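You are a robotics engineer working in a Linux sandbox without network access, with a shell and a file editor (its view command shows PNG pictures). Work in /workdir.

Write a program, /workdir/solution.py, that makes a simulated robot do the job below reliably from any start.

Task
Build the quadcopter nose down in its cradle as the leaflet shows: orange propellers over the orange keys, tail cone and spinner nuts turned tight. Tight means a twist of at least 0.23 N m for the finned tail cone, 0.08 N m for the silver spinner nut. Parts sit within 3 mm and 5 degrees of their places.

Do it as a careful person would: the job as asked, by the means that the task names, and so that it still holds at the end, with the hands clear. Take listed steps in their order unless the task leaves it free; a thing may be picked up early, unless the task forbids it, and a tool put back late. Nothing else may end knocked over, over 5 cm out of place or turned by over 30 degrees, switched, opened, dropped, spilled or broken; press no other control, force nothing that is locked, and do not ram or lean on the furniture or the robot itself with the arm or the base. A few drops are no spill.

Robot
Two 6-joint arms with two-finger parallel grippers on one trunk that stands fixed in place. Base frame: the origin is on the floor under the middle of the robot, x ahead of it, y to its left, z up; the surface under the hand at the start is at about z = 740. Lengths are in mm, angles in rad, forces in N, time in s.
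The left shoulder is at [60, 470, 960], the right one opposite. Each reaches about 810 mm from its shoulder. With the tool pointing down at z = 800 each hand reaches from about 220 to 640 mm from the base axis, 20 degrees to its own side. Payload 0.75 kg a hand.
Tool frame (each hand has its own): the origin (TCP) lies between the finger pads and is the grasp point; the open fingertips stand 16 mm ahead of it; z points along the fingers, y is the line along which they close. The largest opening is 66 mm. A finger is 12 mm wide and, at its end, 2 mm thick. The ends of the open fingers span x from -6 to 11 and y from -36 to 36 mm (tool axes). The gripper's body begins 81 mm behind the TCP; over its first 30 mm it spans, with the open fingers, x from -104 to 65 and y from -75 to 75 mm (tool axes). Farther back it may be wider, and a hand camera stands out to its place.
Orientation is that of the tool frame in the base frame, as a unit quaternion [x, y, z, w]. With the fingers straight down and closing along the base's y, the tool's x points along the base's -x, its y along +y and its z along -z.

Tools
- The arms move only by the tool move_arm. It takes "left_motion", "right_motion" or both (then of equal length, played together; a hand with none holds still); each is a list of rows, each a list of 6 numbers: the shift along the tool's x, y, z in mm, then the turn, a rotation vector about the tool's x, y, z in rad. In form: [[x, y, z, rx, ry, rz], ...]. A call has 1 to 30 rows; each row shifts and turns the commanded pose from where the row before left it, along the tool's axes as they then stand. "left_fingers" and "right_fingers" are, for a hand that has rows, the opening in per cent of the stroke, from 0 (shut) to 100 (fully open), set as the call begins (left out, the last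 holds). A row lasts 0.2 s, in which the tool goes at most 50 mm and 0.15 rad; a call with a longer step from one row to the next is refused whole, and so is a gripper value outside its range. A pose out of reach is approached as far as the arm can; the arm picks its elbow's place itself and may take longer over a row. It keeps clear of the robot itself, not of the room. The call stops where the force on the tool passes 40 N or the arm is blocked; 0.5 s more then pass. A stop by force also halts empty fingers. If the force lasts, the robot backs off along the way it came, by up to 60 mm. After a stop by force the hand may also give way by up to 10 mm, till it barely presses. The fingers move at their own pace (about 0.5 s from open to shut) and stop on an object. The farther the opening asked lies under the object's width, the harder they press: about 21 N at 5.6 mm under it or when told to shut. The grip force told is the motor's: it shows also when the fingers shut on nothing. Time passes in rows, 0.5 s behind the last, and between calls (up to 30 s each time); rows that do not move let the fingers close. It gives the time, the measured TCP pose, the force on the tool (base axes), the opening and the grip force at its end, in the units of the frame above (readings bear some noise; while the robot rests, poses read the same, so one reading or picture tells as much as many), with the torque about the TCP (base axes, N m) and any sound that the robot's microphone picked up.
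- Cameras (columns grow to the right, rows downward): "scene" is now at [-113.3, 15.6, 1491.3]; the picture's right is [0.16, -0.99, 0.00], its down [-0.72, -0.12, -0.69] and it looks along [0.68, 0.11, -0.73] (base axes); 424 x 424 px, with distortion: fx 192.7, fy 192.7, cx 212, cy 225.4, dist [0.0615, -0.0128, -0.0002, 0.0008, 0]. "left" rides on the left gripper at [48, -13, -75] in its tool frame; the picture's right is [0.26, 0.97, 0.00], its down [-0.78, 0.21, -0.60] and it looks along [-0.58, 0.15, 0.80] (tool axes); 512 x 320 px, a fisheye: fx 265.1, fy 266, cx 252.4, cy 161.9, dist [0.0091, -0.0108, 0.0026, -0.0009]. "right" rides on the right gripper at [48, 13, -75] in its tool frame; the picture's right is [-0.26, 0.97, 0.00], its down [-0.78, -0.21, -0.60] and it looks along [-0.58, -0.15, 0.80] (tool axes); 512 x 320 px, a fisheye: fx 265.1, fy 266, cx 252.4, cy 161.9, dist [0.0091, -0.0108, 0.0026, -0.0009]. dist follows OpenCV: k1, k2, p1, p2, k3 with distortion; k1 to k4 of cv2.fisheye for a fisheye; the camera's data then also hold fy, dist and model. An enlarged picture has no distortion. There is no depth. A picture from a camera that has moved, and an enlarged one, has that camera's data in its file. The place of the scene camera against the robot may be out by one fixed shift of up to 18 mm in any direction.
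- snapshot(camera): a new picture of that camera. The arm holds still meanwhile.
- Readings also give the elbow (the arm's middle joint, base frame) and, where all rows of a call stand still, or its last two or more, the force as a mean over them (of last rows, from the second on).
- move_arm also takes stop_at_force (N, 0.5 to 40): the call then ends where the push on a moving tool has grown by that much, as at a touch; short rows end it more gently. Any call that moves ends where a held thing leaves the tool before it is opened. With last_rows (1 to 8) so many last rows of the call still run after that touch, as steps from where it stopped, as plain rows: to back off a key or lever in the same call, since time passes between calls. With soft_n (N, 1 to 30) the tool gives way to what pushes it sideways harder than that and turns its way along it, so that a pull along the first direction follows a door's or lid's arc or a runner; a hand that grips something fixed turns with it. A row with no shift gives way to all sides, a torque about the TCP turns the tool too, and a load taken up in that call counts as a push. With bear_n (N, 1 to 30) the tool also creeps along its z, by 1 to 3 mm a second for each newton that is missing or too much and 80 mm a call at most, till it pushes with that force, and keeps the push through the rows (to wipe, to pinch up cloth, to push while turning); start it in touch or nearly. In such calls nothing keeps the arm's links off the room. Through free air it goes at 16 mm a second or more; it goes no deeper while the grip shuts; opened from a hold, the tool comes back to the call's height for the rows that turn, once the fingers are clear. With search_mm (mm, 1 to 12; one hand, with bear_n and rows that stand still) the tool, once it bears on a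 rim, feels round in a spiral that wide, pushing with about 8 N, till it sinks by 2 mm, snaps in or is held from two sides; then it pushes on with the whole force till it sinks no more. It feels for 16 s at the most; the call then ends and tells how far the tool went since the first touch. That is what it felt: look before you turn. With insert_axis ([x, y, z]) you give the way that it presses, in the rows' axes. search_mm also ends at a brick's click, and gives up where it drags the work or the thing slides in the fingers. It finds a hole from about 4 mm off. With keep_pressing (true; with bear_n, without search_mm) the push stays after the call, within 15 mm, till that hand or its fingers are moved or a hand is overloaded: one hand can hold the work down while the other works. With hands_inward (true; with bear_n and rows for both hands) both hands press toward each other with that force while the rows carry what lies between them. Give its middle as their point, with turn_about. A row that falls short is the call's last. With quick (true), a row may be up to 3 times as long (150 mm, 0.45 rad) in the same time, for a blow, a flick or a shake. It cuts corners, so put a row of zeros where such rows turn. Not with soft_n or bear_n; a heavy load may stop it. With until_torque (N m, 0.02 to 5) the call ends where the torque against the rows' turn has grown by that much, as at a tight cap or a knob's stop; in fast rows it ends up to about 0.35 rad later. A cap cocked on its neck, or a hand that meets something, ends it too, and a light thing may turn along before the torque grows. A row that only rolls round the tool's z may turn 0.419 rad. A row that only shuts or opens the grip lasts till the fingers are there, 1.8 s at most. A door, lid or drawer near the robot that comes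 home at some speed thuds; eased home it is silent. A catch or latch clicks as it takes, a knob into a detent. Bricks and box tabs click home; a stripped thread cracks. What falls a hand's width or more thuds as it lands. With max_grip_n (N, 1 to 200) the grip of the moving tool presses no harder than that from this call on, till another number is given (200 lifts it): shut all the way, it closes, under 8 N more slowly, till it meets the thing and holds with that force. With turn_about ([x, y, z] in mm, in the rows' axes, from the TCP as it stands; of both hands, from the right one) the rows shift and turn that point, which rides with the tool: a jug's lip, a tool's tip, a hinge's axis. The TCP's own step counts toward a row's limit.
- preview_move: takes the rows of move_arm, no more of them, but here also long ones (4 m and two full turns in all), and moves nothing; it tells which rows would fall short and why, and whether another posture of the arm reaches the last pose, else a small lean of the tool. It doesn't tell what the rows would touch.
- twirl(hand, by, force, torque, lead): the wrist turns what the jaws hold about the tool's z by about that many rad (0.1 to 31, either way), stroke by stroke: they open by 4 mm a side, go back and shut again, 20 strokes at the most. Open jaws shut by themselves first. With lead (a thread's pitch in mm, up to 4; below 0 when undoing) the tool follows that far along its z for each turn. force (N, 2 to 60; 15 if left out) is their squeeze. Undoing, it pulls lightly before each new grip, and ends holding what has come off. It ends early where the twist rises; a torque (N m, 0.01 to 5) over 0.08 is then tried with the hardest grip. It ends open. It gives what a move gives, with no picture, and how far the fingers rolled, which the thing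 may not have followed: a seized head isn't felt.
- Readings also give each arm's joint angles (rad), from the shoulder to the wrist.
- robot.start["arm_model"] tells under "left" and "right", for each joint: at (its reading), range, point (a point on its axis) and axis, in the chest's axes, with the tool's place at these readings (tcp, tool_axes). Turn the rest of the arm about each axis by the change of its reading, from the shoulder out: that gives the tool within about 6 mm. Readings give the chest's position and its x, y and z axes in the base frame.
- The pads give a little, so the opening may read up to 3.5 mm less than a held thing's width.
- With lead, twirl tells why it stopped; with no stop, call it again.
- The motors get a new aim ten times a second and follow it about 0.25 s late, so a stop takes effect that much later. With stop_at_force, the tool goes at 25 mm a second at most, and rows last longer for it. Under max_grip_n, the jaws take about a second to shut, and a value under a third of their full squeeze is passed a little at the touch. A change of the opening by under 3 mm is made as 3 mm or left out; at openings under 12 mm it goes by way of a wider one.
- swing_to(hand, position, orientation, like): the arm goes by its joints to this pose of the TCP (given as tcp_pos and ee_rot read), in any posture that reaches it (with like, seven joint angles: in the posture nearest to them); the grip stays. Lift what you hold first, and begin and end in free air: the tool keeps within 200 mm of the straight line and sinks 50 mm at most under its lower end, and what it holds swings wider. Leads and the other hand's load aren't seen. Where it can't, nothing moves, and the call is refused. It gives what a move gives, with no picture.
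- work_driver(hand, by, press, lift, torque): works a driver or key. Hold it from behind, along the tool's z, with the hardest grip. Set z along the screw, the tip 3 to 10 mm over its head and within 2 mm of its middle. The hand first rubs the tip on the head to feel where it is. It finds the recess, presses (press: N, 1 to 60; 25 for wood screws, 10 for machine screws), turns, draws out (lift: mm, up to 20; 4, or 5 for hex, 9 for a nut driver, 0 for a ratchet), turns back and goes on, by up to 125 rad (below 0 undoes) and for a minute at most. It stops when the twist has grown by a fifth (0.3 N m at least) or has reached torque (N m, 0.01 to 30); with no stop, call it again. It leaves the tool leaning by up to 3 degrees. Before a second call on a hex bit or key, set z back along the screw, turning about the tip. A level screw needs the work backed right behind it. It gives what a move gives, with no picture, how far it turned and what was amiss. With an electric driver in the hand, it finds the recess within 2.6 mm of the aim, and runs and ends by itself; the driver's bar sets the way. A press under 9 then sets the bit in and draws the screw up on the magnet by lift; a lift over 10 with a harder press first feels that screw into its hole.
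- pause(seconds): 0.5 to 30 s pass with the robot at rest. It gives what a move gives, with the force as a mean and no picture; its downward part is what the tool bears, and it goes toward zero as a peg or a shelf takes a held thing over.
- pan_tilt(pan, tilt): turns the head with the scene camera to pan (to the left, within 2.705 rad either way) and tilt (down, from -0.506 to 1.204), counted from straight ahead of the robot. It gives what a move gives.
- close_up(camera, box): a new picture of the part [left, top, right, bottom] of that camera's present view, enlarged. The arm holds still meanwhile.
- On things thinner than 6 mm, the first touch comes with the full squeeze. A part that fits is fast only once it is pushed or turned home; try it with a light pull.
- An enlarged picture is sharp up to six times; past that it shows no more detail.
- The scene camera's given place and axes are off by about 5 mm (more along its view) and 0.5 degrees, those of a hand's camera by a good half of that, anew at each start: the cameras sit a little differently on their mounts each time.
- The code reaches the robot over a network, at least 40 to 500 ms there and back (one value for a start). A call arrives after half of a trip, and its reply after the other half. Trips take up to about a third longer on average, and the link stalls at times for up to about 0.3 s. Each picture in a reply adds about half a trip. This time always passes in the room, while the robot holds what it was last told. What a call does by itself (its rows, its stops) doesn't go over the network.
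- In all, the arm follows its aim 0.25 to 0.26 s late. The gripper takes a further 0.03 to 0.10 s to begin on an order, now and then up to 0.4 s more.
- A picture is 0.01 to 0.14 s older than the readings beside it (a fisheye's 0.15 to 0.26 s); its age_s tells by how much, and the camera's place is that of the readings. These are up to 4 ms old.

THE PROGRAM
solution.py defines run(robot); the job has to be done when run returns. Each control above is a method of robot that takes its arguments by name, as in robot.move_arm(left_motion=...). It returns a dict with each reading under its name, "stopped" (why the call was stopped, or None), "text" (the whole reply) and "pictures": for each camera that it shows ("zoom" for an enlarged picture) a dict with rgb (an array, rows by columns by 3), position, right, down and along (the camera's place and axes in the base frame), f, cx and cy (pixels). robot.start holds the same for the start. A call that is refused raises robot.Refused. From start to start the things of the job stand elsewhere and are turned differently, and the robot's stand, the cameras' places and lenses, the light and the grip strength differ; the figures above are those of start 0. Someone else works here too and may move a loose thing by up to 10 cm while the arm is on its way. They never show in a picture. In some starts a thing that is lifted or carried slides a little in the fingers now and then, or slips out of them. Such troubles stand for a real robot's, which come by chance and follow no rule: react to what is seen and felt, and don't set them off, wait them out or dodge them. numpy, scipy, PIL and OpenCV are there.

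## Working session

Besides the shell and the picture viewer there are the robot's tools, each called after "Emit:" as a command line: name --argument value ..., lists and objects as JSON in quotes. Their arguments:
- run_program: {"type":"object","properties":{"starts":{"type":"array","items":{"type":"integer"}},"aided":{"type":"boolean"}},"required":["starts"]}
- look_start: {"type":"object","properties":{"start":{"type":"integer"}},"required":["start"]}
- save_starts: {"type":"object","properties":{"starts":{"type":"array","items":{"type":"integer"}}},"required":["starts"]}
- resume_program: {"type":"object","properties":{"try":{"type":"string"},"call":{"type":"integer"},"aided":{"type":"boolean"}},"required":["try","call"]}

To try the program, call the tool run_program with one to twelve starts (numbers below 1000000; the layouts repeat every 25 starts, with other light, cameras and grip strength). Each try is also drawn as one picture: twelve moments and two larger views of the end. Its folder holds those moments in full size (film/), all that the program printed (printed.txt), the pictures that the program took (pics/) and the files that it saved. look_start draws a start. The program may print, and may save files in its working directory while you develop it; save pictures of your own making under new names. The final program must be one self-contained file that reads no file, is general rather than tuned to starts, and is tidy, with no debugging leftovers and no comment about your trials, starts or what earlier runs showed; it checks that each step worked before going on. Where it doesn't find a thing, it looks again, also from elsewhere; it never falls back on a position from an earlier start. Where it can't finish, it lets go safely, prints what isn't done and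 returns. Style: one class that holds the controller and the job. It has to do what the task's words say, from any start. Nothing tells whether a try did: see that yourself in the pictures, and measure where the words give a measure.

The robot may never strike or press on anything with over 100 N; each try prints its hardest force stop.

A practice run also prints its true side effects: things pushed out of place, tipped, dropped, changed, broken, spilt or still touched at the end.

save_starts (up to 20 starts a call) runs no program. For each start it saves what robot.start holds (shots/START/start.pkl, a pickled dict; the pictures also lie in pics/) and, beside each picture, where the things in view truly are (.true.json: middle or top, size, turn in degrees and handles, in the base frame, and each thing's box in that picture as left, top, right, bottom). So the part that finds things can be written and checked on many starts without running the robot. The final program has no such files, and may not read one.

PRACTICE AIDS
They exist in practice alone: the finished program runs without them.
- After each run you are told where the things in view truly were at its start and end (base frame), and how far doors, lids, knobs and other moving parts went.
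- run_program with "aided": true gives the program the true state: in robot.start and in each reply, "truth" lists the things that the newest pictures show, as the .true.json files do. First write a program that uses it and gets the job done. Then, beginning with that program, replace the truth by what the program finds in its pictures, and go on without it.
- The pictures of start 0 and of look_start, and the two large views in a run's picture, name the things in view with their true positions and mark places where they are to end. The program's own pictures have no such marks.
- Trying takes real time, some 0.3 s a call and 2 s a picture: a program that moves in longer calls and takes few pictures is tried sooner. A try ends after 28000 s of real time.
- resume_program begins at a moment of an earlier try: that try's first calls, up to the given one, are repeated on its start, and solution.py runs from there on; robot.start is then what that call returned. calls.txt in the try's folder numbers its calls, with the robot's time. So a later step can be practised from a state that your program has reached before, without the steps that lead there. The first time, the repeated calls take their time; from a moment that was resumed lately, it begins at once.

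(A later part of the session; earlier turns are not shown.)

```bash
cd /workdir; cat src/d_vision.py src/e_estimate.py
```

```text
# ---------------------------------------------------------------- fitting shapes to the edges in a picture

BINS = 8


def told_pose(data):
    """The camera's pose as the picture's data give it."""
    U, _, V = np.linalg.svd(np.c_[data["right"], data["down"], data["along"]])
    return pose(U @ V, data["position"])


def lens_pixels(lens, points):
    """Where points in the camera's axes show in its plain picture."""
    r = np.maximum(np.hypot(points[:, 0], points[:, 1]), 1e-6)
    angle = np.arctan2(r, points[:, 2])
    if len(lens["dist"]) == 5:
        angle = np.tan(np.minimum(angle, 1.0))
    bent = angle * (1 + lens["dist"][0] * angle ** 2 + lens["dist"][1] * angle ** 4)
    return (lens["cx"], lens["cy"]) + lens["f"] * points[:, :2] * (bent / r)[:, None]


def make_picture(data):
    """An enlarged (hence pinhole) picture, in tones that make the grain about even."""
    tone = np.sqrt(data["rgb"].astype(np.float32) + 4)
    grey = tone.mean(2)
    tone = np.dstack([grey, 0.6 * (tone[..., 0] - tone[..., 2]), 0.9 * (tone[..., 1] - grey)])
    smooth = cv2.GaussianBlur(tone, (0, 0), 1.0)
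    grain = np.median(np.linalg.norm(smooth[::3, 2::3][:, :100] - smooth[::3, :-2:3][:, :100], axis=2)) / 2
    return SimpleNamespace(rgb=data["rgb"], tone=tone, smooth=smooth, grain=max(grain, 0.012), f=data["f"],
                           centre=np.array([data["cx"], data["cy"]]) - 0.5, size=np.array(grey.shape[::-1]),
                           told=told_pose(data), maps={})


def project(picture, points):
    """Pixels of points given in the camera's axes."""
    return picture.centre + picture.f * points[..., :2] / np.maximum(points[..., 2:], 1e-3)


def edge_maps(picture, level):
    """For each of BINS directions, how near each pixel is to an edge of that direction; it reaches 2 ** level px."""
    if "ridges" not in picture.maps:
        gx = cv2.Sobel(picture.smooth, cv2.CV_32F, 1, 0, scale=1 / 8)
        gy = cv2.Sobel(picture.smooth, cv2.CV_32F, 0, 1, scale=1 / 8)
        xx, yy, xy = (cv2.blur(cv2.transform(a * b, np.ones((1, 3))), (3, 3)) for a, b in ((gx, gx), (gy, gy), (gx, gy)))
        power = np.hypot(xx - yy, 2 * xy)
        angle = np.arctan2(2 * xy, xx - yy) / 2
        rows, cols = np.indices(power.shape, dtype=np.float32)
        peak = np.ones(power.shape, bool)
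        for sign in (1, -1):
            peak &= power >= cv2.remap(power, cols + sign * np.cos(angle), rows + sign * np.sin(angle), cv2.INTER_LINEAR)
        strength = peak * power / (power + (3.5 * picture.grain) ** 2)
        turns = angle * (BINS / np.pi)
        picture.maps["ridges"] = [(strength * np.clip(1.6 - 1.3 * np.abs(wrap(turns - k, BINS)), 0, 1)).astype(np.float32)
                                  for k in range(BINS)]
    if level not in picture.maps:
        cell = 2 ** max(level - 1, 0)
        maps = []
        for ridge in picture.maps["ridges"]:
            pooled = cv2.dilate(ridge, np.ones((cell, cell), np.uint8), anchor=(0, 0))[::cell, ::cell]
            maps.append(cv2.GaussianBlur(cv2.dilate(pooled, np.ones((3, 3), np.uint8)), (0, 0), 1.0 if level else 0.7))
        maps = np.array(maps)
        maps -= cv2.blur(maps.mean(0), (9, 9)) * 0.7
        picture.maps[level] = (np.pad(maps, ((0, 0), (1, 1), (1, 1))), cell)
    return picture.maps[level]


def edge_score(picture, level, pixels, bins):
    """The mean match of edge samples at these pixels (..., samples, 2) with the picture's edges."""
    maps, cell = edge_maps(picture, level)
    u = np.clip((pixels[..., 0] + 0.5) / cell + 1, 0, maps.shape[2] - 1).astype(np.int32)
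    v = np.clip((pixels[..., 1] + 0.5) / cell + 1, 0, maps.shape[1] - 1).astype(np.int32)
    return maps[bins, v, u].mean(-1)


def visible_edges(picture, shape, T, others=(), count=400, border=3):
    """Up to `count` samples of the edges that show when the shape stands at T in the camera's axes.

    `others` are the (shape, pose, margin) of what may stand in front of it."""
    R, eye = T[:3, :3], inv(T)[:3, 3]
    rays = eye - shape.points
    f1, f2 = (rays * shape.n1).sum(1), (rays * shape.n2).sum(1)
    rim = f1 * f2 < 0
    i = np.flatnonzero(rim | shape.sharp & (np.minimum(f1, f2) > 0.12 * np.linalg.norm(eye - shape.middle)))
    points = apply(T, shape.points[i])
    pixels = project(picture, points)
    inside = (points[:, 2] > 15) & (pixels > border).all(1) & (pixels < picture.size - 1 - border).all(1)
    i, points, pixels = i[inside], points[inside], pixels[inside]
    along = project(picture, points + shape.tangents[i] @ R.T * 0.1) - pixels
    run = np.cumsum(np.linalg.norm(along, axis=1) * 10 * shape.lengths[i])
    if len(i):
        pick = np.unique(np.floor(run / max(3.0, run[-1] / (1.6 * count))), return_index=True)[1]
        i, points, pixels, along = i[pick], points[pick], pixels[pick], along[pick]
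    seen = ~hidden(shape.points[i] + 0.5 * unit(rays[i]), eye, shape, -0.03)
    for other, U, margin in others:
        V = inv(U)
        seen[seen] = ~hidden(apply(V, points[seen] - (2 * margin + 0.5) * unit(points[seen])), V[:3, 3], other, margin)
    j = np.flatnonzero(seen)
    if len(j) > count:
        j = j[np.linspace(0, len(j) - 1, count).astype(int)]
    i, points, pixels = i[j], points[j], pixels[j]
    normals = unit(along[j])[:, ::-1] * (1, -1)
    outward = project(picture, points + np.where((f1[i] < 0)[:, None], shape.n1[i], shape.n2[i]) @ R.T * 0.1) - pixels
    normals *= np.where(rim[i] & ((outward * normals).sum(1) < 0), -1, 1)[:, None]
    bins = np.round(np.arctan2(normals[:, 1], normals[:, 0]) * BINS / np.pi).astype(int) % BINS
    return SimpleNamespace(index=i, points=shape.points[i], pixels=pixels, normals=normals, bins=bins, rim=rim[i])


def pixel_slopes(picture, T, points):
    """How the pixels of the shape's points follow a small step of its pose T: (points, 2, 6)."""
    c = apply(T, points)
    A = (T[:2, :3] - (c[:, :2] / c[:, 2:])[:, :, None] * T[2, :3]) * (picture.f / c[:, 2])[:, None, None]
    return np.concatenate([A, np.cross(points[:, None], A)], axis=2)


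def edge_peaks(picture, edges, reach):
    """The edges that the picture has across each sample, within `reach` px: their offsets and strengths."""
    s = np.arange(-reach - 2, reach + 2.1, 0.5, dtype=np.float32)
    across = edges.pixels[:, None] + s[:, None] * edges.normals[:, None]
    along = edges.normals[:, None, ::-1] * (1, -1)
    profile = sum(cv2.remap(picture.tone, (across + k * along).astype(np.float32), None, cv2.INTER_LINEAR,
                            borderMode=cv2.BORDER_REPLICATE) for k in (-2.4, -1.2, 0, 1.2, 2.4)) / 5
    kernel = np.array([[-1, -3, -4, -3, 0, 3, 4, 3, 1]], np.float32) / 24
    slope = np.linalg.norm(cv2.filter2D(profile, -1, kernel, borderType=cv2.BORDER_REPLICATE), axis=2)
    a, b, c = slope[:, 3:-5], slope[:, 4:-4], slope[:, 5:-3]
    offsets = s[4:-4] + 0.25 * (a - c) / np.minimum(a + c - 2 * b, -1e-9)
    power = np.maximum(b - picture.grain, 0) ** 2
    rival = cv2.dilate(b, np.ones((1, 13), np.uint8))
    return offsets, ((b > a) & (b >= c)) * power / (power + (2.5 * picture.grain) ** 2) * (b / (rival + 1e-9)) ** 0.5


def match_peaks(offsets, strengths, expected, width):
    """For each sample, the offset of the edge that best fits the expected one, and how well (0 to 1)."""
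    fit = strengths * np.exp(-0.5 * np.minimum(((offsets - expected[:, None]) / width) ** 2, 50))
    best = fit.argmax(1)
    rows = np.arange(len(best))
    return np.where(fit[rows, best] > 1e-6, offsets[rows, best], expected), fit[rows, best]


def search_pose(picture, shape, T, cov, others, rng, draws=1500):
    """The best pose by drawing many from the prior and then ever nearer to the best of them."""
    edges = visible_edges(picture, shape, T, others, count=130, border=-20)
    if len(edges.index) < 12:
        return T
    root = np.linalg.cholesky(cov + 1e-12 * np.eye(6))
    slopes = pixel_slopes(picture, T, edges.points) @ root
    across = np.einsum("ni,nij->nj", edges.normals, slopes)
    power, axes = np.linalg.eigh(across.T @ across / len(across))
    power = np.sqrt(power.clip(1e-9))
    if power[-1] < 1.0:
        return T
    flat = (slopes @ axes).reshape(-1, 6).T.astype(np.float32)
    level = int(np.clip(np.round(np.log2(power[-1] / 2)), 0, 4))
    u = rng.normal(size=(2 * draws, 6)) * np.where(power > 0.7 * 2 ** level, 1.3, 0.5)
    u[0] = 0
    for level in [*range(level, 0, -1), 1, 0, 0]:
        pixels = edges.pixels.astype(np.float32) + (u.astype(np.float32) @ flat).reshape(len(u), -1, 2)
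        score = edge_score(picture, level, pixels, edges.bins) - 0.004 * (u ** 2).sum(1)
        best = u[np.argsort(-score)[:draws // 40]]
        u = np.repeat(best, 40, axis=0)
        u += rng.normal(size=u.shape) * np.minimum(0.45 * 2 ** level / power, 0.5) * rng.uniform(0.2, 1.2, (len(u), 1))
        u[::40] = best
    return T @ step(root @ axes @ best[0])


def fit_pose(picture, shape, prior, cov, others=(), start=None):
    """Fits the shape's pose in the camera's axes to the picture, from a prior pose and its covariance.

    Gives the pose, the picture's own information about it (matrix and vector), and the share of the edges that
    were found; or None where too little of the shape shows."""
    T = prior if start is None else start
    stiffness = np.linalg.inv(cov + 1e-12 * np.eye(6))
    for widths in ((3.0, 2.5, 2.0, 1.5), (1.5, 1.2, 1.0), (1.0, 0.9, 0.9)):
        edges = visible_edges(picture, shape, T, others)
        if len(edges.index) < 12:
            return None
        J = np.einsum("ni,nij->nj", edges.normals, pixel_slopes(picture, T, edges.points))
        offsets, strengths = edge_peaks(picture, edges, int(2.5 * widths[0]) + 1)
        pull = stiffness @ gap(T, prior)
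        v = np.zeros(6)
        for width in widths:
            found, fit = match_peaks(offsets, strengths, J @ v, width)
            weight = fit / width ** 2 * 0.5
            H, g = J.T @ (J * weight[:, None]), J.T @ (weight * found)
            v = np.linalg.solve(H + stiffness, g + pull)
        T = T @ step(v)
    fit = match_peaks(offsets, strengths, J @ v, 1.2)[1]
    return SimpleNamespace(pose=T, information=H, pull=g - H @ v, quality=fit.mean(), count=len(fit), edges=edges,
                           fits=fit)


def best_fit(picture, shape, prior, cov, others, rng):
    """Searches and fits the pose, more often where the match is poor."""
    best = None
    for attempt in range(3):
        T = search_pose(picture, shape, prior, cov, others, rng)
        fit = fit_pose(picture, shape, prior, cov, others, search_pose(picture, shape, T, cov / 9, others, rng, 600))
        if fit and best and stride(gap(fit.pose, best.pose)) < 1.5:
            return best
        if fit and (best is None or fit.quality > best.quality):
            best = fit
        if best and best.quality > 0.75:
            break
    return best


def fit_noise(picture, shape, T):
    """The covariance of a fit's errors that no number of edge samples takes away; it is widest along the ray."""
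    ray = shape.middle - inv(T)[:3, 3]
    distance = np.linalg.norm(ray)
    blur = 0.1 + 0.15 * distance / picture.f
    cov = spread(blur, np.degrees(blur / shape.radius))
    cov[:3, :3] += np.outer(ray, ray) * (blur / shape.radius) ** 2
    A = adjoint(pose(p=shape.middle))
    return A @ cov @ A.T


# ---------------------------------------------------------------- finding things on the table

def top_view(tiles, eye, low, high):
    """Joins enlarged pictures (picture, camera's pose) into one that looks straight down from the eye on a part of
    the table, a pixel to the millimetre."""
    def lens(f, centre):
        return np.array([[f, 0, centre[0]], [0, f, centre[1]], [0, 0, 1]])

    view = dict(f=eye[2] - TABLE, cx=high[1] - eye[1], cy=high[0] - eye[0], position=eye, right=-Y, down=-X, along=-Z)
    size, total, weights = tuple(np.subtract(high, low)[::-1].astype(int)), 0, 0
    for picture, C in tiles:
        H = (lens(view["f"], (view["cx"] - 0.5, view["cy"] - 0.5)) @ told_pose(view)[:3, :3].T @ C[:3, :3]
             @ np.linalg.inv(lens(picture.f, picture.centre)))
        ramp = np.minimum.outer(*(np.minimum(np.arange(n), np.arange(n)[::-1]) for n in picture.size[::-1])).clip(0, 12)
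        weight = cv2.warpPerspective(ramp.astype(np.float32), H, size)[..., None] ** 2 + 1e-4
        total = total + weight * cv2.warpPerspective(picture.rgb, H, size, flags=cv2.INTER_CUBIC, borderMode=cv2.BORDER_REPLICATE)
        weights = weights + weight
    picture = make_picture(dict(view, rgb=total / weights))
    picture.covered = weights[..., 0] > 1
    return picture


def sweep(picture, shape, rest, turns, spots, level):
    """For each of the spots on the table, the best match of the resting shape with a top view, and its pose there."""
    height, to_camera = picture.told[2, 3] - TABLE, inv(picture.told)
    spots = apply(to_camera, spots) @ (1, 1j, 0)
    rings, scores, poses = np.round(np.arctan(np.abs(spots) / height) / 0.14), np.zeros(len(spots)), np.zeros((len(spots), 4, 4))
    headings = np.linspace(0, 2 * np.pi / turns, int(np.ceil(min(0.7 * shape.radius * 2 * np.pi / turns / 2 ** level, 90))), False)
    for ring in np.unique(rings):
        i = np.flatnonzero(rings == ring)
        distance, outward = np.abs(spots[i]), unit(np.c_[spots[i].real, spots[i].imag]) @ (1, 1j)
        for heading in headings:
            T = pose(rx(np.pi) @ rz(heading), (distance.mean(), 0, height)) @ rest
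            edges = visible_edges(picture, shape, T, count=48, border=-1e4)
            scale = picture.f / apply(T, edges.points)[:, 2]
            pixels = (outward[:, None] * ((edges.pixels - picture.centre) @ (1, 1j) + (distance - distance.mean())[:, None] * scale)
                      + picture.centre @ (1, 1j))
            bins = np.round((np.angle(outward)[:, None] + np.angle(edges.normals @ (1, 1j))) * BINS / np.pi).astype(int) % BINS
            score = edge_score(picture, level, pixels[..., None].view(float), bins)
            j = score > scores[i]
            scores[i[j]] = score[j]
            poses[i[j]] = picture.told @ pose(rz(np.angle(outward[j]))) @ pose(p=np.outer(distance[j] - distance.mean(), X)) @ T
    return scores, poses


def silhouette(picture, shape, T):
    """Which pixels the shape covers when it stands at T in the camera's axes."""
    mask = np.zeros(picture.size[::-1], np.uint8)
    for hull in shape.hulls:
        points = apply(T, hull.points)
        if points[:, 2].min() > 10:
            cv2.fillConvexPoly(mask, cv2.convexHull(project(picture, points).round().astype(np.int32)), 1)
    return mask
# ---------------------------------------------------------------- the controller and the job

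SAG = np.array([0, 2.6, 3.6, 9.0, 9.0, 9.0]) * 1e-3         # how far a joint stays off its aim, per N m of weight
FRICTION = np.array([4.8, 10.5, 7.5, 3.6, 2.6, 5.0]) * 1e-3     # and by its friction
PLAY = spread(0.25, 0.05)
LIFT = 50.0
Setback = RuntimeError      # raised where a step did not work out


class Builder:
    """Builds the quadcopter.

    One Kalman filter holds the errors of the joints' readings and of the cameras' mounts, and the poses of all things.
    Each of these is a node with a pose in its parent's axes, and each picture ties two nodes together."""

    def __init__(self, robot):
        self.robot, self.rng = robot, np.random.default_rng(0)
        self.P, self.nodes, self.things, self.arms = np.zeros((0, 0)), [], [], []
        pictures = robot.start["pictures"]
        self.scene = self.add_node(told_pose(pictures["scene"]), spread(11, 0.5), name="scene", lens=pictures["scene"])
        for hand in HANDS:
            arm = self.add_node(np.eye(4), PLAY, hand=hand, held=None, command=None, read=None, errors=np.zeros(10),
                                leads=np.array([-FRICTION, FRICTION]),
                                error_block=self.add_block(np.diag(np.radians([1.2, 0.7, 0.7, 3.5, 3.5, 3.5,
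                                                                               0.03, 0.05, 0.15, 0.15]) ** 2)))
            self.arms.append(arm)
        self.take_readings(robot.start)
        for arm in self.arms:
            arm.mount = inv(arm.read) @ told_pose(pictures[arm.hand])
            arm.camera = self.add_node(arm.mount, spread(2.5, 0.25), arm, name=arm.hand, lens=pictures[arm.hand])

    # ---- the estimate

    def add_block(self, cov):
        block = slice(len(self.P), len(self.P) + len(cov))
        self.P = np.pad(self.P, (0, len(cov)))
        self.P[block, block] = cov
        return block

    def add_node(self, T, cov, parent=None, **more):
        self.nodes.append(SimpleNamespace(number=len(self.nodes), pose=T, parent=parent, block=self.add_block(cov), **more))
        return self.nodes[-1]

    def add_thing(self, kind, T, cov):
        self.things.append(self.add_node(T, cov, kind=kind, shape=shape_of(*KINDS[kind].model), fitted=False))
        return self.things[-1]

    def say(self, *words):   # DEV
        pass   # DEV

    def named(self, kind):
        return [thing for thing in self.things if thing.kind == kind]

    def other(self, arm):
        return self.arms[arm is self.arms[0]]

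    @staticmethod
    def error_slopes(arm, q):
        """Each joint's reading is off by a constant, and the four in the middle also by the load on them."""
        slopes = np.zeros(np.shape(q) + (10,))
        slopes[..., :6] = np.eye(6)
        slopes[..., range(1, 5), range(6, 10)] = weight_torques(arm.hand, q)[..., 1:5]
        return slopes

    def joints(self, arm):
        """The true joint angles."""
        q = inverse(arm.hand, arm.read)
        return q + self.error_slopes(arm, q) @ arm.errors

    def where(self, node):
        if hasattr(node, "hand"):
            return forward(node.hand, self.joints(node)) @ node.pose
        return node.pose if node.parent is None else self.where(node.parent) @ node.pose

    def slopes(self, node):
        """How the node's pose, in its own axes, follows the filter's state."""
        J = np.zeros((6, len(self.P)))
        if hasattr(node, "hand"):
            q, T = self.joints(node), self.where(node)
            J[:, node.error_block] = (adjoint(pose(T[:3, :3].T)) @ jacobian(node.hand, q, T[:3, 3])
                                      @ self.error_slopes(node, q))
        elif node.parent is not None:
            J = adjoint(inv(node.pose)) @ self.slopes(node.parent)
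        J[:, node.block] += np.eye(6)
        return J

    def relation(self, base, node):
        """The node's pose in the axes of another, and its slopes."""
        T = inv(self.where(base)) @ self.where(node)
        return T, self.slopes(node) - adjoint(inv(T)) @ self.slopes(base)

    def doubt(self, base, node, point=(0, 0, 0)):
        """The covariance, in the base frame's axes, of where a point of the node lies against the other node."""
        J = self.where(node)[:3, :3] @ np.c_[np.eye(3), -skew(point)] @ self.relation(base, node)[1]
        return J @ self.P @ J.T

    def absorb(self, base, node, T, information, pull=np.zeros(6)):
        """Takes in a measurement: the node stands near T in the axes of `base`."""
        total = np.zeros(len(self.P))
        for _ in range(3):
            expected, J = self.relation(base, node)
            A = self.P @ J.T
            gain = A @ np.linalg.inv(np.eye(6) + information @ J @ A)
            change = gain @ (pull + information @ (gap(expected, T) + J @ total)) - total
            total += change
            for each in self.nodes:
                each.pose = each.pose @ step(change[each.block])
            for arm in self.arms:
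                arm.errors = arm.errors + change[arm.error_block]
        self.P -= gain @ information @ A.T
        self.P = (self.P + self.P.T) / 2

    def loosen(self, node, cov):
        self.P[node.block, node.block] += cov

    def reset(self, node, parent, T, cov):
        """Forgets where the node was."""
        node.parent, node.pose = parent, T
        self.P[node.block] = self.P[:, node.block] = 0
        self.loosen(node, cov)

    def attach(self, node, parent):
        """From now on the node rides with `parent`, or with nothing."""
        node.pose, J = (self.where(node), self.slopes(node)) if parent is None else self.relation(parent, node)
        node.parent = parent
        self.P[node.block] = J @ self.P
        self.P[:, node.block] = self.P @ J.T

    def take_readings(self, reply):
        for arm in self.arms:
            before = arm.read
            arm.read = pose(Rotation.from_quat(reply[arm.hand + "_ee_rot"]).as_matrix(), reply[arm.hand + "_tcp_pos"])
            arm.opening = float(reply[arm.hand + "_grip_width"])
            if before is not None:
                kept = np.exp(-max(stride(gap(before, arm.read)) - 0.5, 0) / 120)
                arm.pose = step(kept * gap(np.eye(4), arm.pose))
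                self.P[arm.block] *= kept
                self.P[:, arm.block] *= kept
                self.loosen(arm, (1 - kept ** 2) * PLAY)
```

```bash
cd /workdir; cat src/f_see.py src/g_move.py
```

```text
    # ---- seeing

    def bodies(self, arm, q=None, opening=None):
        """The (shape, pose) of the arm's fingers, palm, forearm and upper arm."""
        T, points, axes = chain(arm.hand, self.joints(arm) if q is None else q)
        return [(fingers_shape(round(max(arm.opening if opening is None else opening, 0))), T),
                (shape_of(palm_model, SIDE[arm.hand]), T),
                (shape_of(link_model, 290, 38), aim(points[2], points[3] - points[2], axes[1])),
                (shape_of(link_model, 330, 50), aim(points[1], points[2] - points[1], axes[1]))]

    def screens(self, camera, but=()):
        """The (shape, pose in the base frame, margin) of all that may hide something from the camera."""
        screens = [(thing.shape, self.where(thing), 0.3) for thing in self.things if thing not in but]
        screens.append((shape_of(stand_model), np.eye(4), 3.0))
        for arm in (arm for arm in self.arms if arm not in but):
            fingers, *rest = self.bodies(arm)
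            screens += [(*fingers, 1.2)] + [(*body, 3.0) for body in rest if camera is not arm.camera]
        return screens

    def enlarge(self, camera, points, border=6):
        """An enlarged picture that holds the points, or None where they are out of view."""
        lens = camera.lens
        size = np.array(lens["rgb"].shape[1::-1])
        pixels = lens_pixels(lens, apply(inv(self.where(camera)), points))
        low, high = np.maximum(pixels.min(0) - border, 0), np.minimum(pixels.max(0) + border, size)
        if (high - low).min() < 2 * border:
            return None
        side = int(np.clip((high - low).max(), size[0] / 6, size[1]))
        corner = np.clip((low + high - side) / 2, 0, size - side).astype(int)
        reply = self.robot.close_up(camera=camera.name, box=[*corner.tolist(), *(corner + side).tolist()])
        picture = make_picture(reply["pictures"]["zoom"])
        if camera.parent is not None:
            camera.parent.read = picture.told @ inv(camera.parent.mount)
        return picture

    def in_view(self, camera, thing, points):
        """Those of the thing's points, in the base frame, that the camera can see but for the thing itself."""
        C, lens = self.where(camera), camera.lens
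        points = apply(self.where(thing), points)
        pixels = lens_pixels(lens, apply(inv(C), points))
        points = points[((pixels > 0) & (pixels < lens["rgb"].shape[1::-1])).all(1)]
        for shape, T, _ in self.screens(camera, [thing]):
            points = points[~hidden(apply(inv(T), points), apply(inv(T), C[:3, 3]), shape, -0.3)]
        return points

    def look(self, camera, *things, slack=None):
        """Fits each of the things to a new picture of it; the first may have moved by `slack`.

        Tells whether the first was found, or gives None if it could not be in view."""
        found = []
        for thing in things:
            points, fit = self.in_view(camera, thing, landmarks(thing.shape)), None
            if len(points) >= 12:
                reach = 2.5 * np.sqrt(np.linalg.eigvalsh(self.doubt(camera, thing, thing.shape.middle))[-1]) + 2
                reach += 0 if slack is None else min(np.sqrt(np.trace(slack[:3, :3])), 12)
                picture = self.enlarge(camera, (points[:, None] + reach * np.r_[np.eye(3), -np.eye(3)]).reshape(-1, 3))
                fit = picture and self.measure(picture, camera, thing, slack)
            found.append(fit)
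            slack = None
        return found[0]

    def measure(self, picture, camera, thing, slack=None):
        """Fits one thing to the picture and takes the result in. It also tries whether the thing has moved."""
        expected, J = self.relation(camera, thing)
        cov, noise = J @ self.P @ J.T, fit_noise(picture, thing.shape, expected)
        to_camera = inv(self.where(camera))
        screens = [(shape, to_camera @ T, margin) for shape, T, margin in self.screens(camera, [thing])]
        fit = best_fit(picture, thing.shape, expected, cov + noise, screens, self.rng)
        if fit is None or fit.count < 25:
            return None
        if fit.quality < 0.8 and slack is not None:
            moved = best_fit(picture, thing.shape, expected, cov + noise + slack, screens, self.rng)
            if moved and moved.quality > fit.quality + 0.06 and moved.count > 0.6 * fit.count:
                fit = moved
        self.seen(picture, camera, thing, expected, fit)
        if fit.quality < 0.45:
            return False
        off = gap(expected, fit.pose)
        fit.surprise = off @ np.linalg.solve(cov + noise, off)
        if fit.surprise > 25:
            self.loosen(thing, 4 * np.outer(off, off) + (0 if slack is None else slack))
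        soften = np.linalg.inv(np.eye(6) + fit.information @ noise)
        self.absorb(camera, thing, fit.pose, soften @ fit.information, soften @ fit.pull)
        return fit

    def seen(self, *details):   # DEV
        pass   # DEV

    def viewpoints(self, arm, spot, things, distance, count=2000):
        """Clear postures from which the camera looks at the spot: their costs, eyes, and the shares of the things
        round the spot that are in view."""
        rays = unit(self.rng.normal(size=(count, 3)) * (1, 1, 0.8))
        rays[:, 2] = -np.abs(rays[:, 2])
        ranges = distance * np.exp(self.rng.uniform(-0.2, 0.9, count))
        right = unit(np.cross(unit(spot - shoulder(arm.hand)) + 0.6 * self.rng.normal(size=(count, 3)) + Z, rays))
        eyes = spot - rays * ranges[:, None]
        cameras = pose(np.stack([right, np.cross(rays, right), rays], 2) @ rx(self.rng.uniform(-0.38, -0.15, count)), eyes)
        q = inverse(arm.hand, cameras @ inv(arm.mount))
        cost = self.strain(arm, q) + 2 * np.abs(np.log(ranges / distance)) + 0.35 * np.abs(q - self.joints(arm)).max(1)
        i = np.argsort(cost + self.rng.uniform(0, 1, count))[:min(np.isfinite(cost).sum(), 160)]
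        margin = self.margin(arm) + 5
        i = i[self.clearance(arm, q[i], self.obstacles(arm), margin, STROKE) >= margin]
        shares = []
        for thing in things:
            points = apply(self.where(thing), landmarks(thing.shape))
            points = points[np.argsort(np.linalg.norm(points - spot, axis=1))[:60:3]]
            local = apply(inv(cameras[i]), points).reshape(-1, 3)
            pixels = lens_pixels(arm.camera.lens, local)
            seen = ((pixels > 0) & (pixels < arm.camera.lens["rgb"].shape[1::-1])).all(1)
            seen &= ~hidden(apply(arm.mount, local), arm.mount[:3, 3], fingers_shape(round(STROKE)), 2.0)
            sources, sinks = np.tile(points, (len(i), 1)), np.repeat(eyes[i], len(points), 0)
            for shape, T, _ in self.screens(arm.camera, [thing, arm]):
                seen &= ~hidden(apply(inv(T), sources), apply(inv(T), sinks), shape, -0.3)
            shares.append(seen.reshape(len(i), len(points)).mean(1))
        return q[i], cost[i], eyes[i], np.min(shares, axis=0)

    def watch(self, arms, spot, things, distance, unlike=()):
        """Brings a camera to see the things at the spot, along a ray unlike the given ones. Gives its arm, or None."""
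        choices = []
        for arm in arms:
            q, cost, eyes, shares = self.viewpoints(arm, spot, things, distance)
            rays = unit(spot - eyes)
            cost += 1.5 * np.abs(rays[:, 2] + 0.55) - 2.5 * np.log(shares + 0.01)
            for ray in unlike:
                cost += 3 * (rays @ ray) ** 4
            choices += [(cost[i], arm, q[i]) for i in np.argsort(cost)[:3] if shares[i] > 0.2]
        for _, arm, q in sorted(choices, key=lambda choice: choice[0]):
            if self.travel(arm, q, STROKE):
                return arm
        return None

    def inspect(self, thing, arms, base=None, within=1.0, point=None, slack=None, views=4):
        """Looks at the thing from ever new sides, till a point of it is known that well, on its own or against
        `base`, and a view has borne out those before. Tells whether it was found."""
        point = thing.shape.middle if point is None else point
        things, rays, found = [thing] + [base] * (base in self.things), [], 0
        for _ in range(views):
            spot = apply(self.where(thing), point)
            arm = self.watch(arms, spot, things, 105 + min(thing.shape.radius, 70), rays)
            if arm is None:
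                break
            rays.append(unit(spot - self.where(arm.camera)[:3, 3]))
            fit = self.look(arm.camera, *things, slack=slack)
            found += bool(fit)
            if (fit and fit.surprise < 14 and fit.quality > 0.6
                    and np.linalg.eigvalsh(self.doubt(base or arm, thing, point))[-1] < within ** 2):
                break
        return found > 0

    # ---- moving

    def call(self, name, **arguments):
        reply = getattr(self.robot, name)(**arguments)
        self.take_readings(reply)
        return reply

    def anchor(self, arm, lost=False):
        """Makes the commanded pose a known one, where the arm stands."""
        q = inverse(arm.hand, arm.read)
        q = q - SAG * weight_torques(arm.hand, q)
        T = forward(arm.hand, q)
        try:
            self.call("swing_to", hand=arm.hand, position=T[:3, 3].tolist(),
                      orientation=Rotation.from_matrix(T[:3, :3]).as_quat().tolist(), like=np.insert(q, 2, 0).tolist())
        except self.robot.Refused:
            T = T if lost else arm.command
        arm.command = T

    def send(self, arm, aims, opening=None, **options):
        """Takes the commanded pose through these poses, one to a row."""
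        rows = []
        for T in aims:
            for left in range(int(stride(gap(arm.command, T)) / 46) + 1, 0, -1):
                rows.append(gap(arm.command, T) / left)
                arm.command = arm.command @ step(rows[-1])
        if opening is not None:
            options[arm.hand + "_fingers"] = float(np.clip(100 * opening / STROKE, 0, 100))
        for first in range(0, len(rows), 30):
            motion = {arm.hand + "_motion": np.round(rows[first:first + 30], 9).tolist()}
            reply = self.call("move_arm", **motion, **options)
            if reply["stopped"]:
                self.anchor(arm, lost=True)
                raise Setback(f"the {arm.hand} arm was stopped: {reply['stopped']}")
        return reply

    def follow(self, arm, path, opening=None, free=True, **options):
        """Moves through true joint angles, one to a row, and aims beyond them by the joints' sag and friction.

        In free air it learns how far each joint's aim has to lead, either way, from the miss that shows at the tool."""
        path = np.array(path)
        ways = np.clip(np.diff(path, axis=0, prepend=[self.joints(arm)]) / 0.0006, -1, 1)
        shares = np.stack([1 - ways, 1 + ways], 1) / 2
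        read = path - self.error_slopes(arm, path) @ arm.errors
        aims = read - SAG * weight_torques(arm.hand, read) + (shares * arm.leads).sum(1)
        reply = self.send(arm, forward(arm.hand, aims), opening, **options)
        J = jacobian(arm.hand, path[-1], self.where(arm)[:3, 3]) * np.repeat((1, 200), 3)[:, None]
        miss = np.linalg.solve(J.T @ J + 40 ** 2 * np.eye(6), J.T @ J @ (path[-1] - self.joints(arm)))
        if free and np.abs(miss).max() > 0.02:
            self.anchor(arm)
        elif free:
            arm.leads += miss * (0.1 + 0.25 * shares[-1] * np.abs(ways[-1]))
            half = np.clip((arm.leads[1] - arm.leads[0]) / 2, 0.5 * FRICTION, 1.6 * FRICTION)
            arm.leads = arm.leads.mean(0) + [-half, half]
        return reply

    def nudge(self, arm, by, rows=2):
        """Shifts the aim by a vector of the base frame; rows that do not turn keep the tool best on its line."""
        self.send(arm, [pose(p=by * k / rows) @ arm.command for k in range(1, rows + 1)])

    def set_fingers(self, arm, opening, **options):
        return self.call("move_arm", **{arm.hand + "_motion": [[0] * 6],
                                        arm.hand + "_fingers": float(np.clip(100 * opening / STROKE, 0, 100))}, **options)

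    def strain(self, arm, q):
        """A cost for postures near the joints' limits; beyond them it is infinite."""
        read = q - arm.errors[:6]
        spare = np.minimum(read - LOWEST, HIGHEST - read)
        cost = (np.clip(1 - spare / 0.3, 0, 1) ** 2).sum(-1) + 0.15 * np.abs(q[..., 3]) + 0.08 * np.abs(q[..., 5])
        return np.where(spare.min(-1) > 0, cost, np.inf)

    def obstacles(self, arm, but=(), other_arm=True, ghosts=()):
        bodies = [(thing.shape, self.where(thing)) for thing in self.things
                  if thing is not arm.held and thing not in but] + list(ghosts)
        return gather(bodies + [(shape_of(stand_model), np.eye(4))] + (self.bodies(self.other(arm)) if other_arm else []))

    def margin(self, arm):
        """The clearance for free moves, which is wider while the arm's errors are little known."""
        J = self.slopes(arm)[:3]
        return 14 + 2.5 * np.sqrt(np.linalg.eigvalsh(J @ self.P @ J.T)[-1])

    def clearance(self, arm, q, obstacles, enough, opening, load=None, floor=TABLE):
        """How far the gripper, the forearm and the load (shape, pose in the hand) stay from table and obstacles."""
        T, points, axes = chain(arm.hand, q)
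        forearm = pose(np.stack([axes[:, 1], np.cross(SIDE[arm.hand] * axes[:, 3], axes[:, 1]),
                                 SIDE[arm.hand] * axes[:, 3]], 2), points[:, 2])
        bodies = [(fingers_shape(round(max(opening, 0))), T), (shape_of(palm_model, SIDE[arm.hand]), T),
                  (shape_of(link_model, 290, 38), forearm)] + ([(load[0], T @ load[1])] if load else [])
        bracket = apply(inv(forearm) @ T, (-88, 0, -135))
        out = np.where((bracket[:, 2] < 290) & (np.hypot(bracket[:, 0], bracket[:, 1]) < 80), -1.0, enough)
        for shape, poses in bodies:
            out = np.minimum(out, (poses[:, 2, :3] @ shape.corners.T).min(1) + poses[:, 2, 3] - floor)
        for shape, poses in bodies:
            out[out > 0] = np.minimum(out[out > 0], room(shape, poses[out > 0], obstacles, enough))
        return out

    @staticmethod
    def load(arm):
        return arm.held and (arm.held.shape, arm.held.pose)

    def route(self, arm, goal, opening):
        """A clear path of joint angles to the goal, by a road map whose roads are checked as they are needed."""
        obstacles, margin = self.obstacles(arm), self.margin(arm)
        clear = functools.partial(self.clearance, arm, obstacles=obstacles, enough=margin, opening=opening,
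                                  load=self.load(arm))
        ends = np.array([self.joints(arm), goal])
        end_poses, end_room = forward(arm.hand, ends), clear(ends)

        def road(a, b):
            q = np.linspace(a, b, 3 + int(np.abs(b - a) @ (600, 600, 450, 200, 200, 110) / 14))
            away = cdist(forward(arm.hand, q)[:, :3, 3], end_poses[:, :3, 3])
            needed = np.minimum(margin, (np.minimum(end_room, margin) - 1.5 + 0.08 * away).min(1))
            return np.isfinite(self.strain(arm, q[1:-1] * 0.98 + 0.01 * (LOWEST + HIGHEST))).all() and all(
                (clear(q[first::4]) >= needed[first::4]).all() for first in (2, 0, 1, 3))

        if road(*ends):
            return ends
        raised = [shift(0, 0, up) @ T @ shift(0, 0, -back) for T in end_poses
                  for up, back in itertools.product((0, 40, 90, 160, 240), (0, 50, 110))]
        raised += [shift(*aside, up) @ T for T in end_poses for up, far in ((0, 45), (10, 100), (170, 100))
                   for aside in circle(far, 0, 8)[:, :2]]
        between = ends[0] + self.rng.uniform(0, 1, (50, 1)) * (ends[1] - ends[0])
        stops = np.vstack([inverse(arm.hand, np.array(raised)),
                           between + self.rng.normal(size=(50, 6)) * 0.3 - (0, 0.35, 0.15, 0, 0, 0)])
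        stops = stops[np.isfinite(self.strain(arm, stops))]
        stops = np.vstack([ends, stops[clear(stops) >= min(margin, end_room.min() + 5)]])
        lengths, checked = cdist(stops * (3, 3, 2, 1, 1, 0.7), stops * (3, 3, 2, 1, 1, 0.7)) ** 1.1 + 0.25, set()
        for _ in range(120):
            before, way = dijkstra(lengths, indices=1, return_predecessors=True)[1], [0]
            while way[-1] > 1 or len(way) == 1:
                way.append(before[way[-1]])
            if way[-1] < 0:
                return None
            for a, b in zip(way, way[1:]):
                if (a, b) not in checked and not road(stops[a], stops[b]):
                    lengths[a, b] = lengths[b, a] = 0
                    break
                checked.add((a, b))
            else:
                return stops[way]
        return None

    def travel(self, arm, goal, opening=None):
        """Goes to a posture through free air, gently at the ends and corners. Tells whether there was a way."""
        corners = self.route(arm, goal, max(arm.opening, opening or 0))
        if corners is None:
            return False
        path = []
        for a, b in zip(corners, corners[1:]):
            poses = forward(arm.hand, np.linspace(a, b, 9))
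            length = max(sum(stride(gap(A, B)) for A, B in zip(poses, poses[1:])), 230 * np.abs(b - a).max())
            path.extend(a + (b - a) * eased(length / 38)[:, None])
        self.follow(arm, path, opening)
        return True

    def slide(self, arm, T, speed=8.0, **options):
        """Takes the tool straight to a pose, by so many mm a row."""
        start = self.where(arm)
        v = gap(start, T)
        shares = np.linspace(0, 1, 2 + int(stride(v) / speed))[1:]
        path = inverse(arm.hand, np.array([start @ step(v * share) for share in shares]) @ inv(arm.pose))
        if (path - arm.errors[:6] < LOWEST - 0.13).any() or (path - arm.errors[:6] > HIGHEST + 0.08).any():
            raise Setback(f"the {arm.hand} arm does not reach")
        return self.follow(arm, path, **options)

    def settle(self, arm, T, point, within, tries=6):
        """Corrects the tool's pose till a point that rides with it stands, seen from above, where T puts it.

        Shoulder and elbow move in jerks, so small corrections are left to the other joints."""
        for left in range(tries, -1, -1):
            q, now = self.joints(arm), self.where(arm)
            miss = np.r_[apply(T, point) - apply(now, point), rlog(T[:3, :3] @ now[:3, :3].T)]
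            if np.hypot(*miss[:2]) < within and abs(miss[2]) < 1.2 + within and np.linalg.norm(miss[3:]) < 0.022:
                return True
            weights = 1 / np.array([0.1, 0.1, 0.6, 0.008, 0.008, 0.008])
            J, best = jacobian(arm.hand, q, apply(now, point)) * weights[:, None], np.inf
            for moving in ([0, 3, 4, 5], [0, 1, 3, 4, 5], [0, 2, 3, 4, 5], [0, 1, 2, 3, 4, 5]):
                turn = np.linalg.solve(J[:, moving].T @ J[:, moving] + 1e4 * np.eye(len(moving)), J[:, moving].T @ (miss * weights))
                cost = np.sum((J[:, moving] @ turn - miss * weights) ** 2) + 2.5 * len(moving)
                if cost < best:
                    best, change = cost, np.eye(6)[:, moving] @ turn
            if left:
                self.follow(arm, [q + change])
        return False

    def park(self, arm):
        rest = inverse(arm.hand, aim((270, -430 * SIDE[arm.hand], 1120), (0.25, 0, -1), -X))
        if np.abs(self.joints(arm) - rest).max() > 0.15 and not self.travel(arm, rest):
            raise Setback(f"the {arm.hand} arm finds no way to its rest")
```

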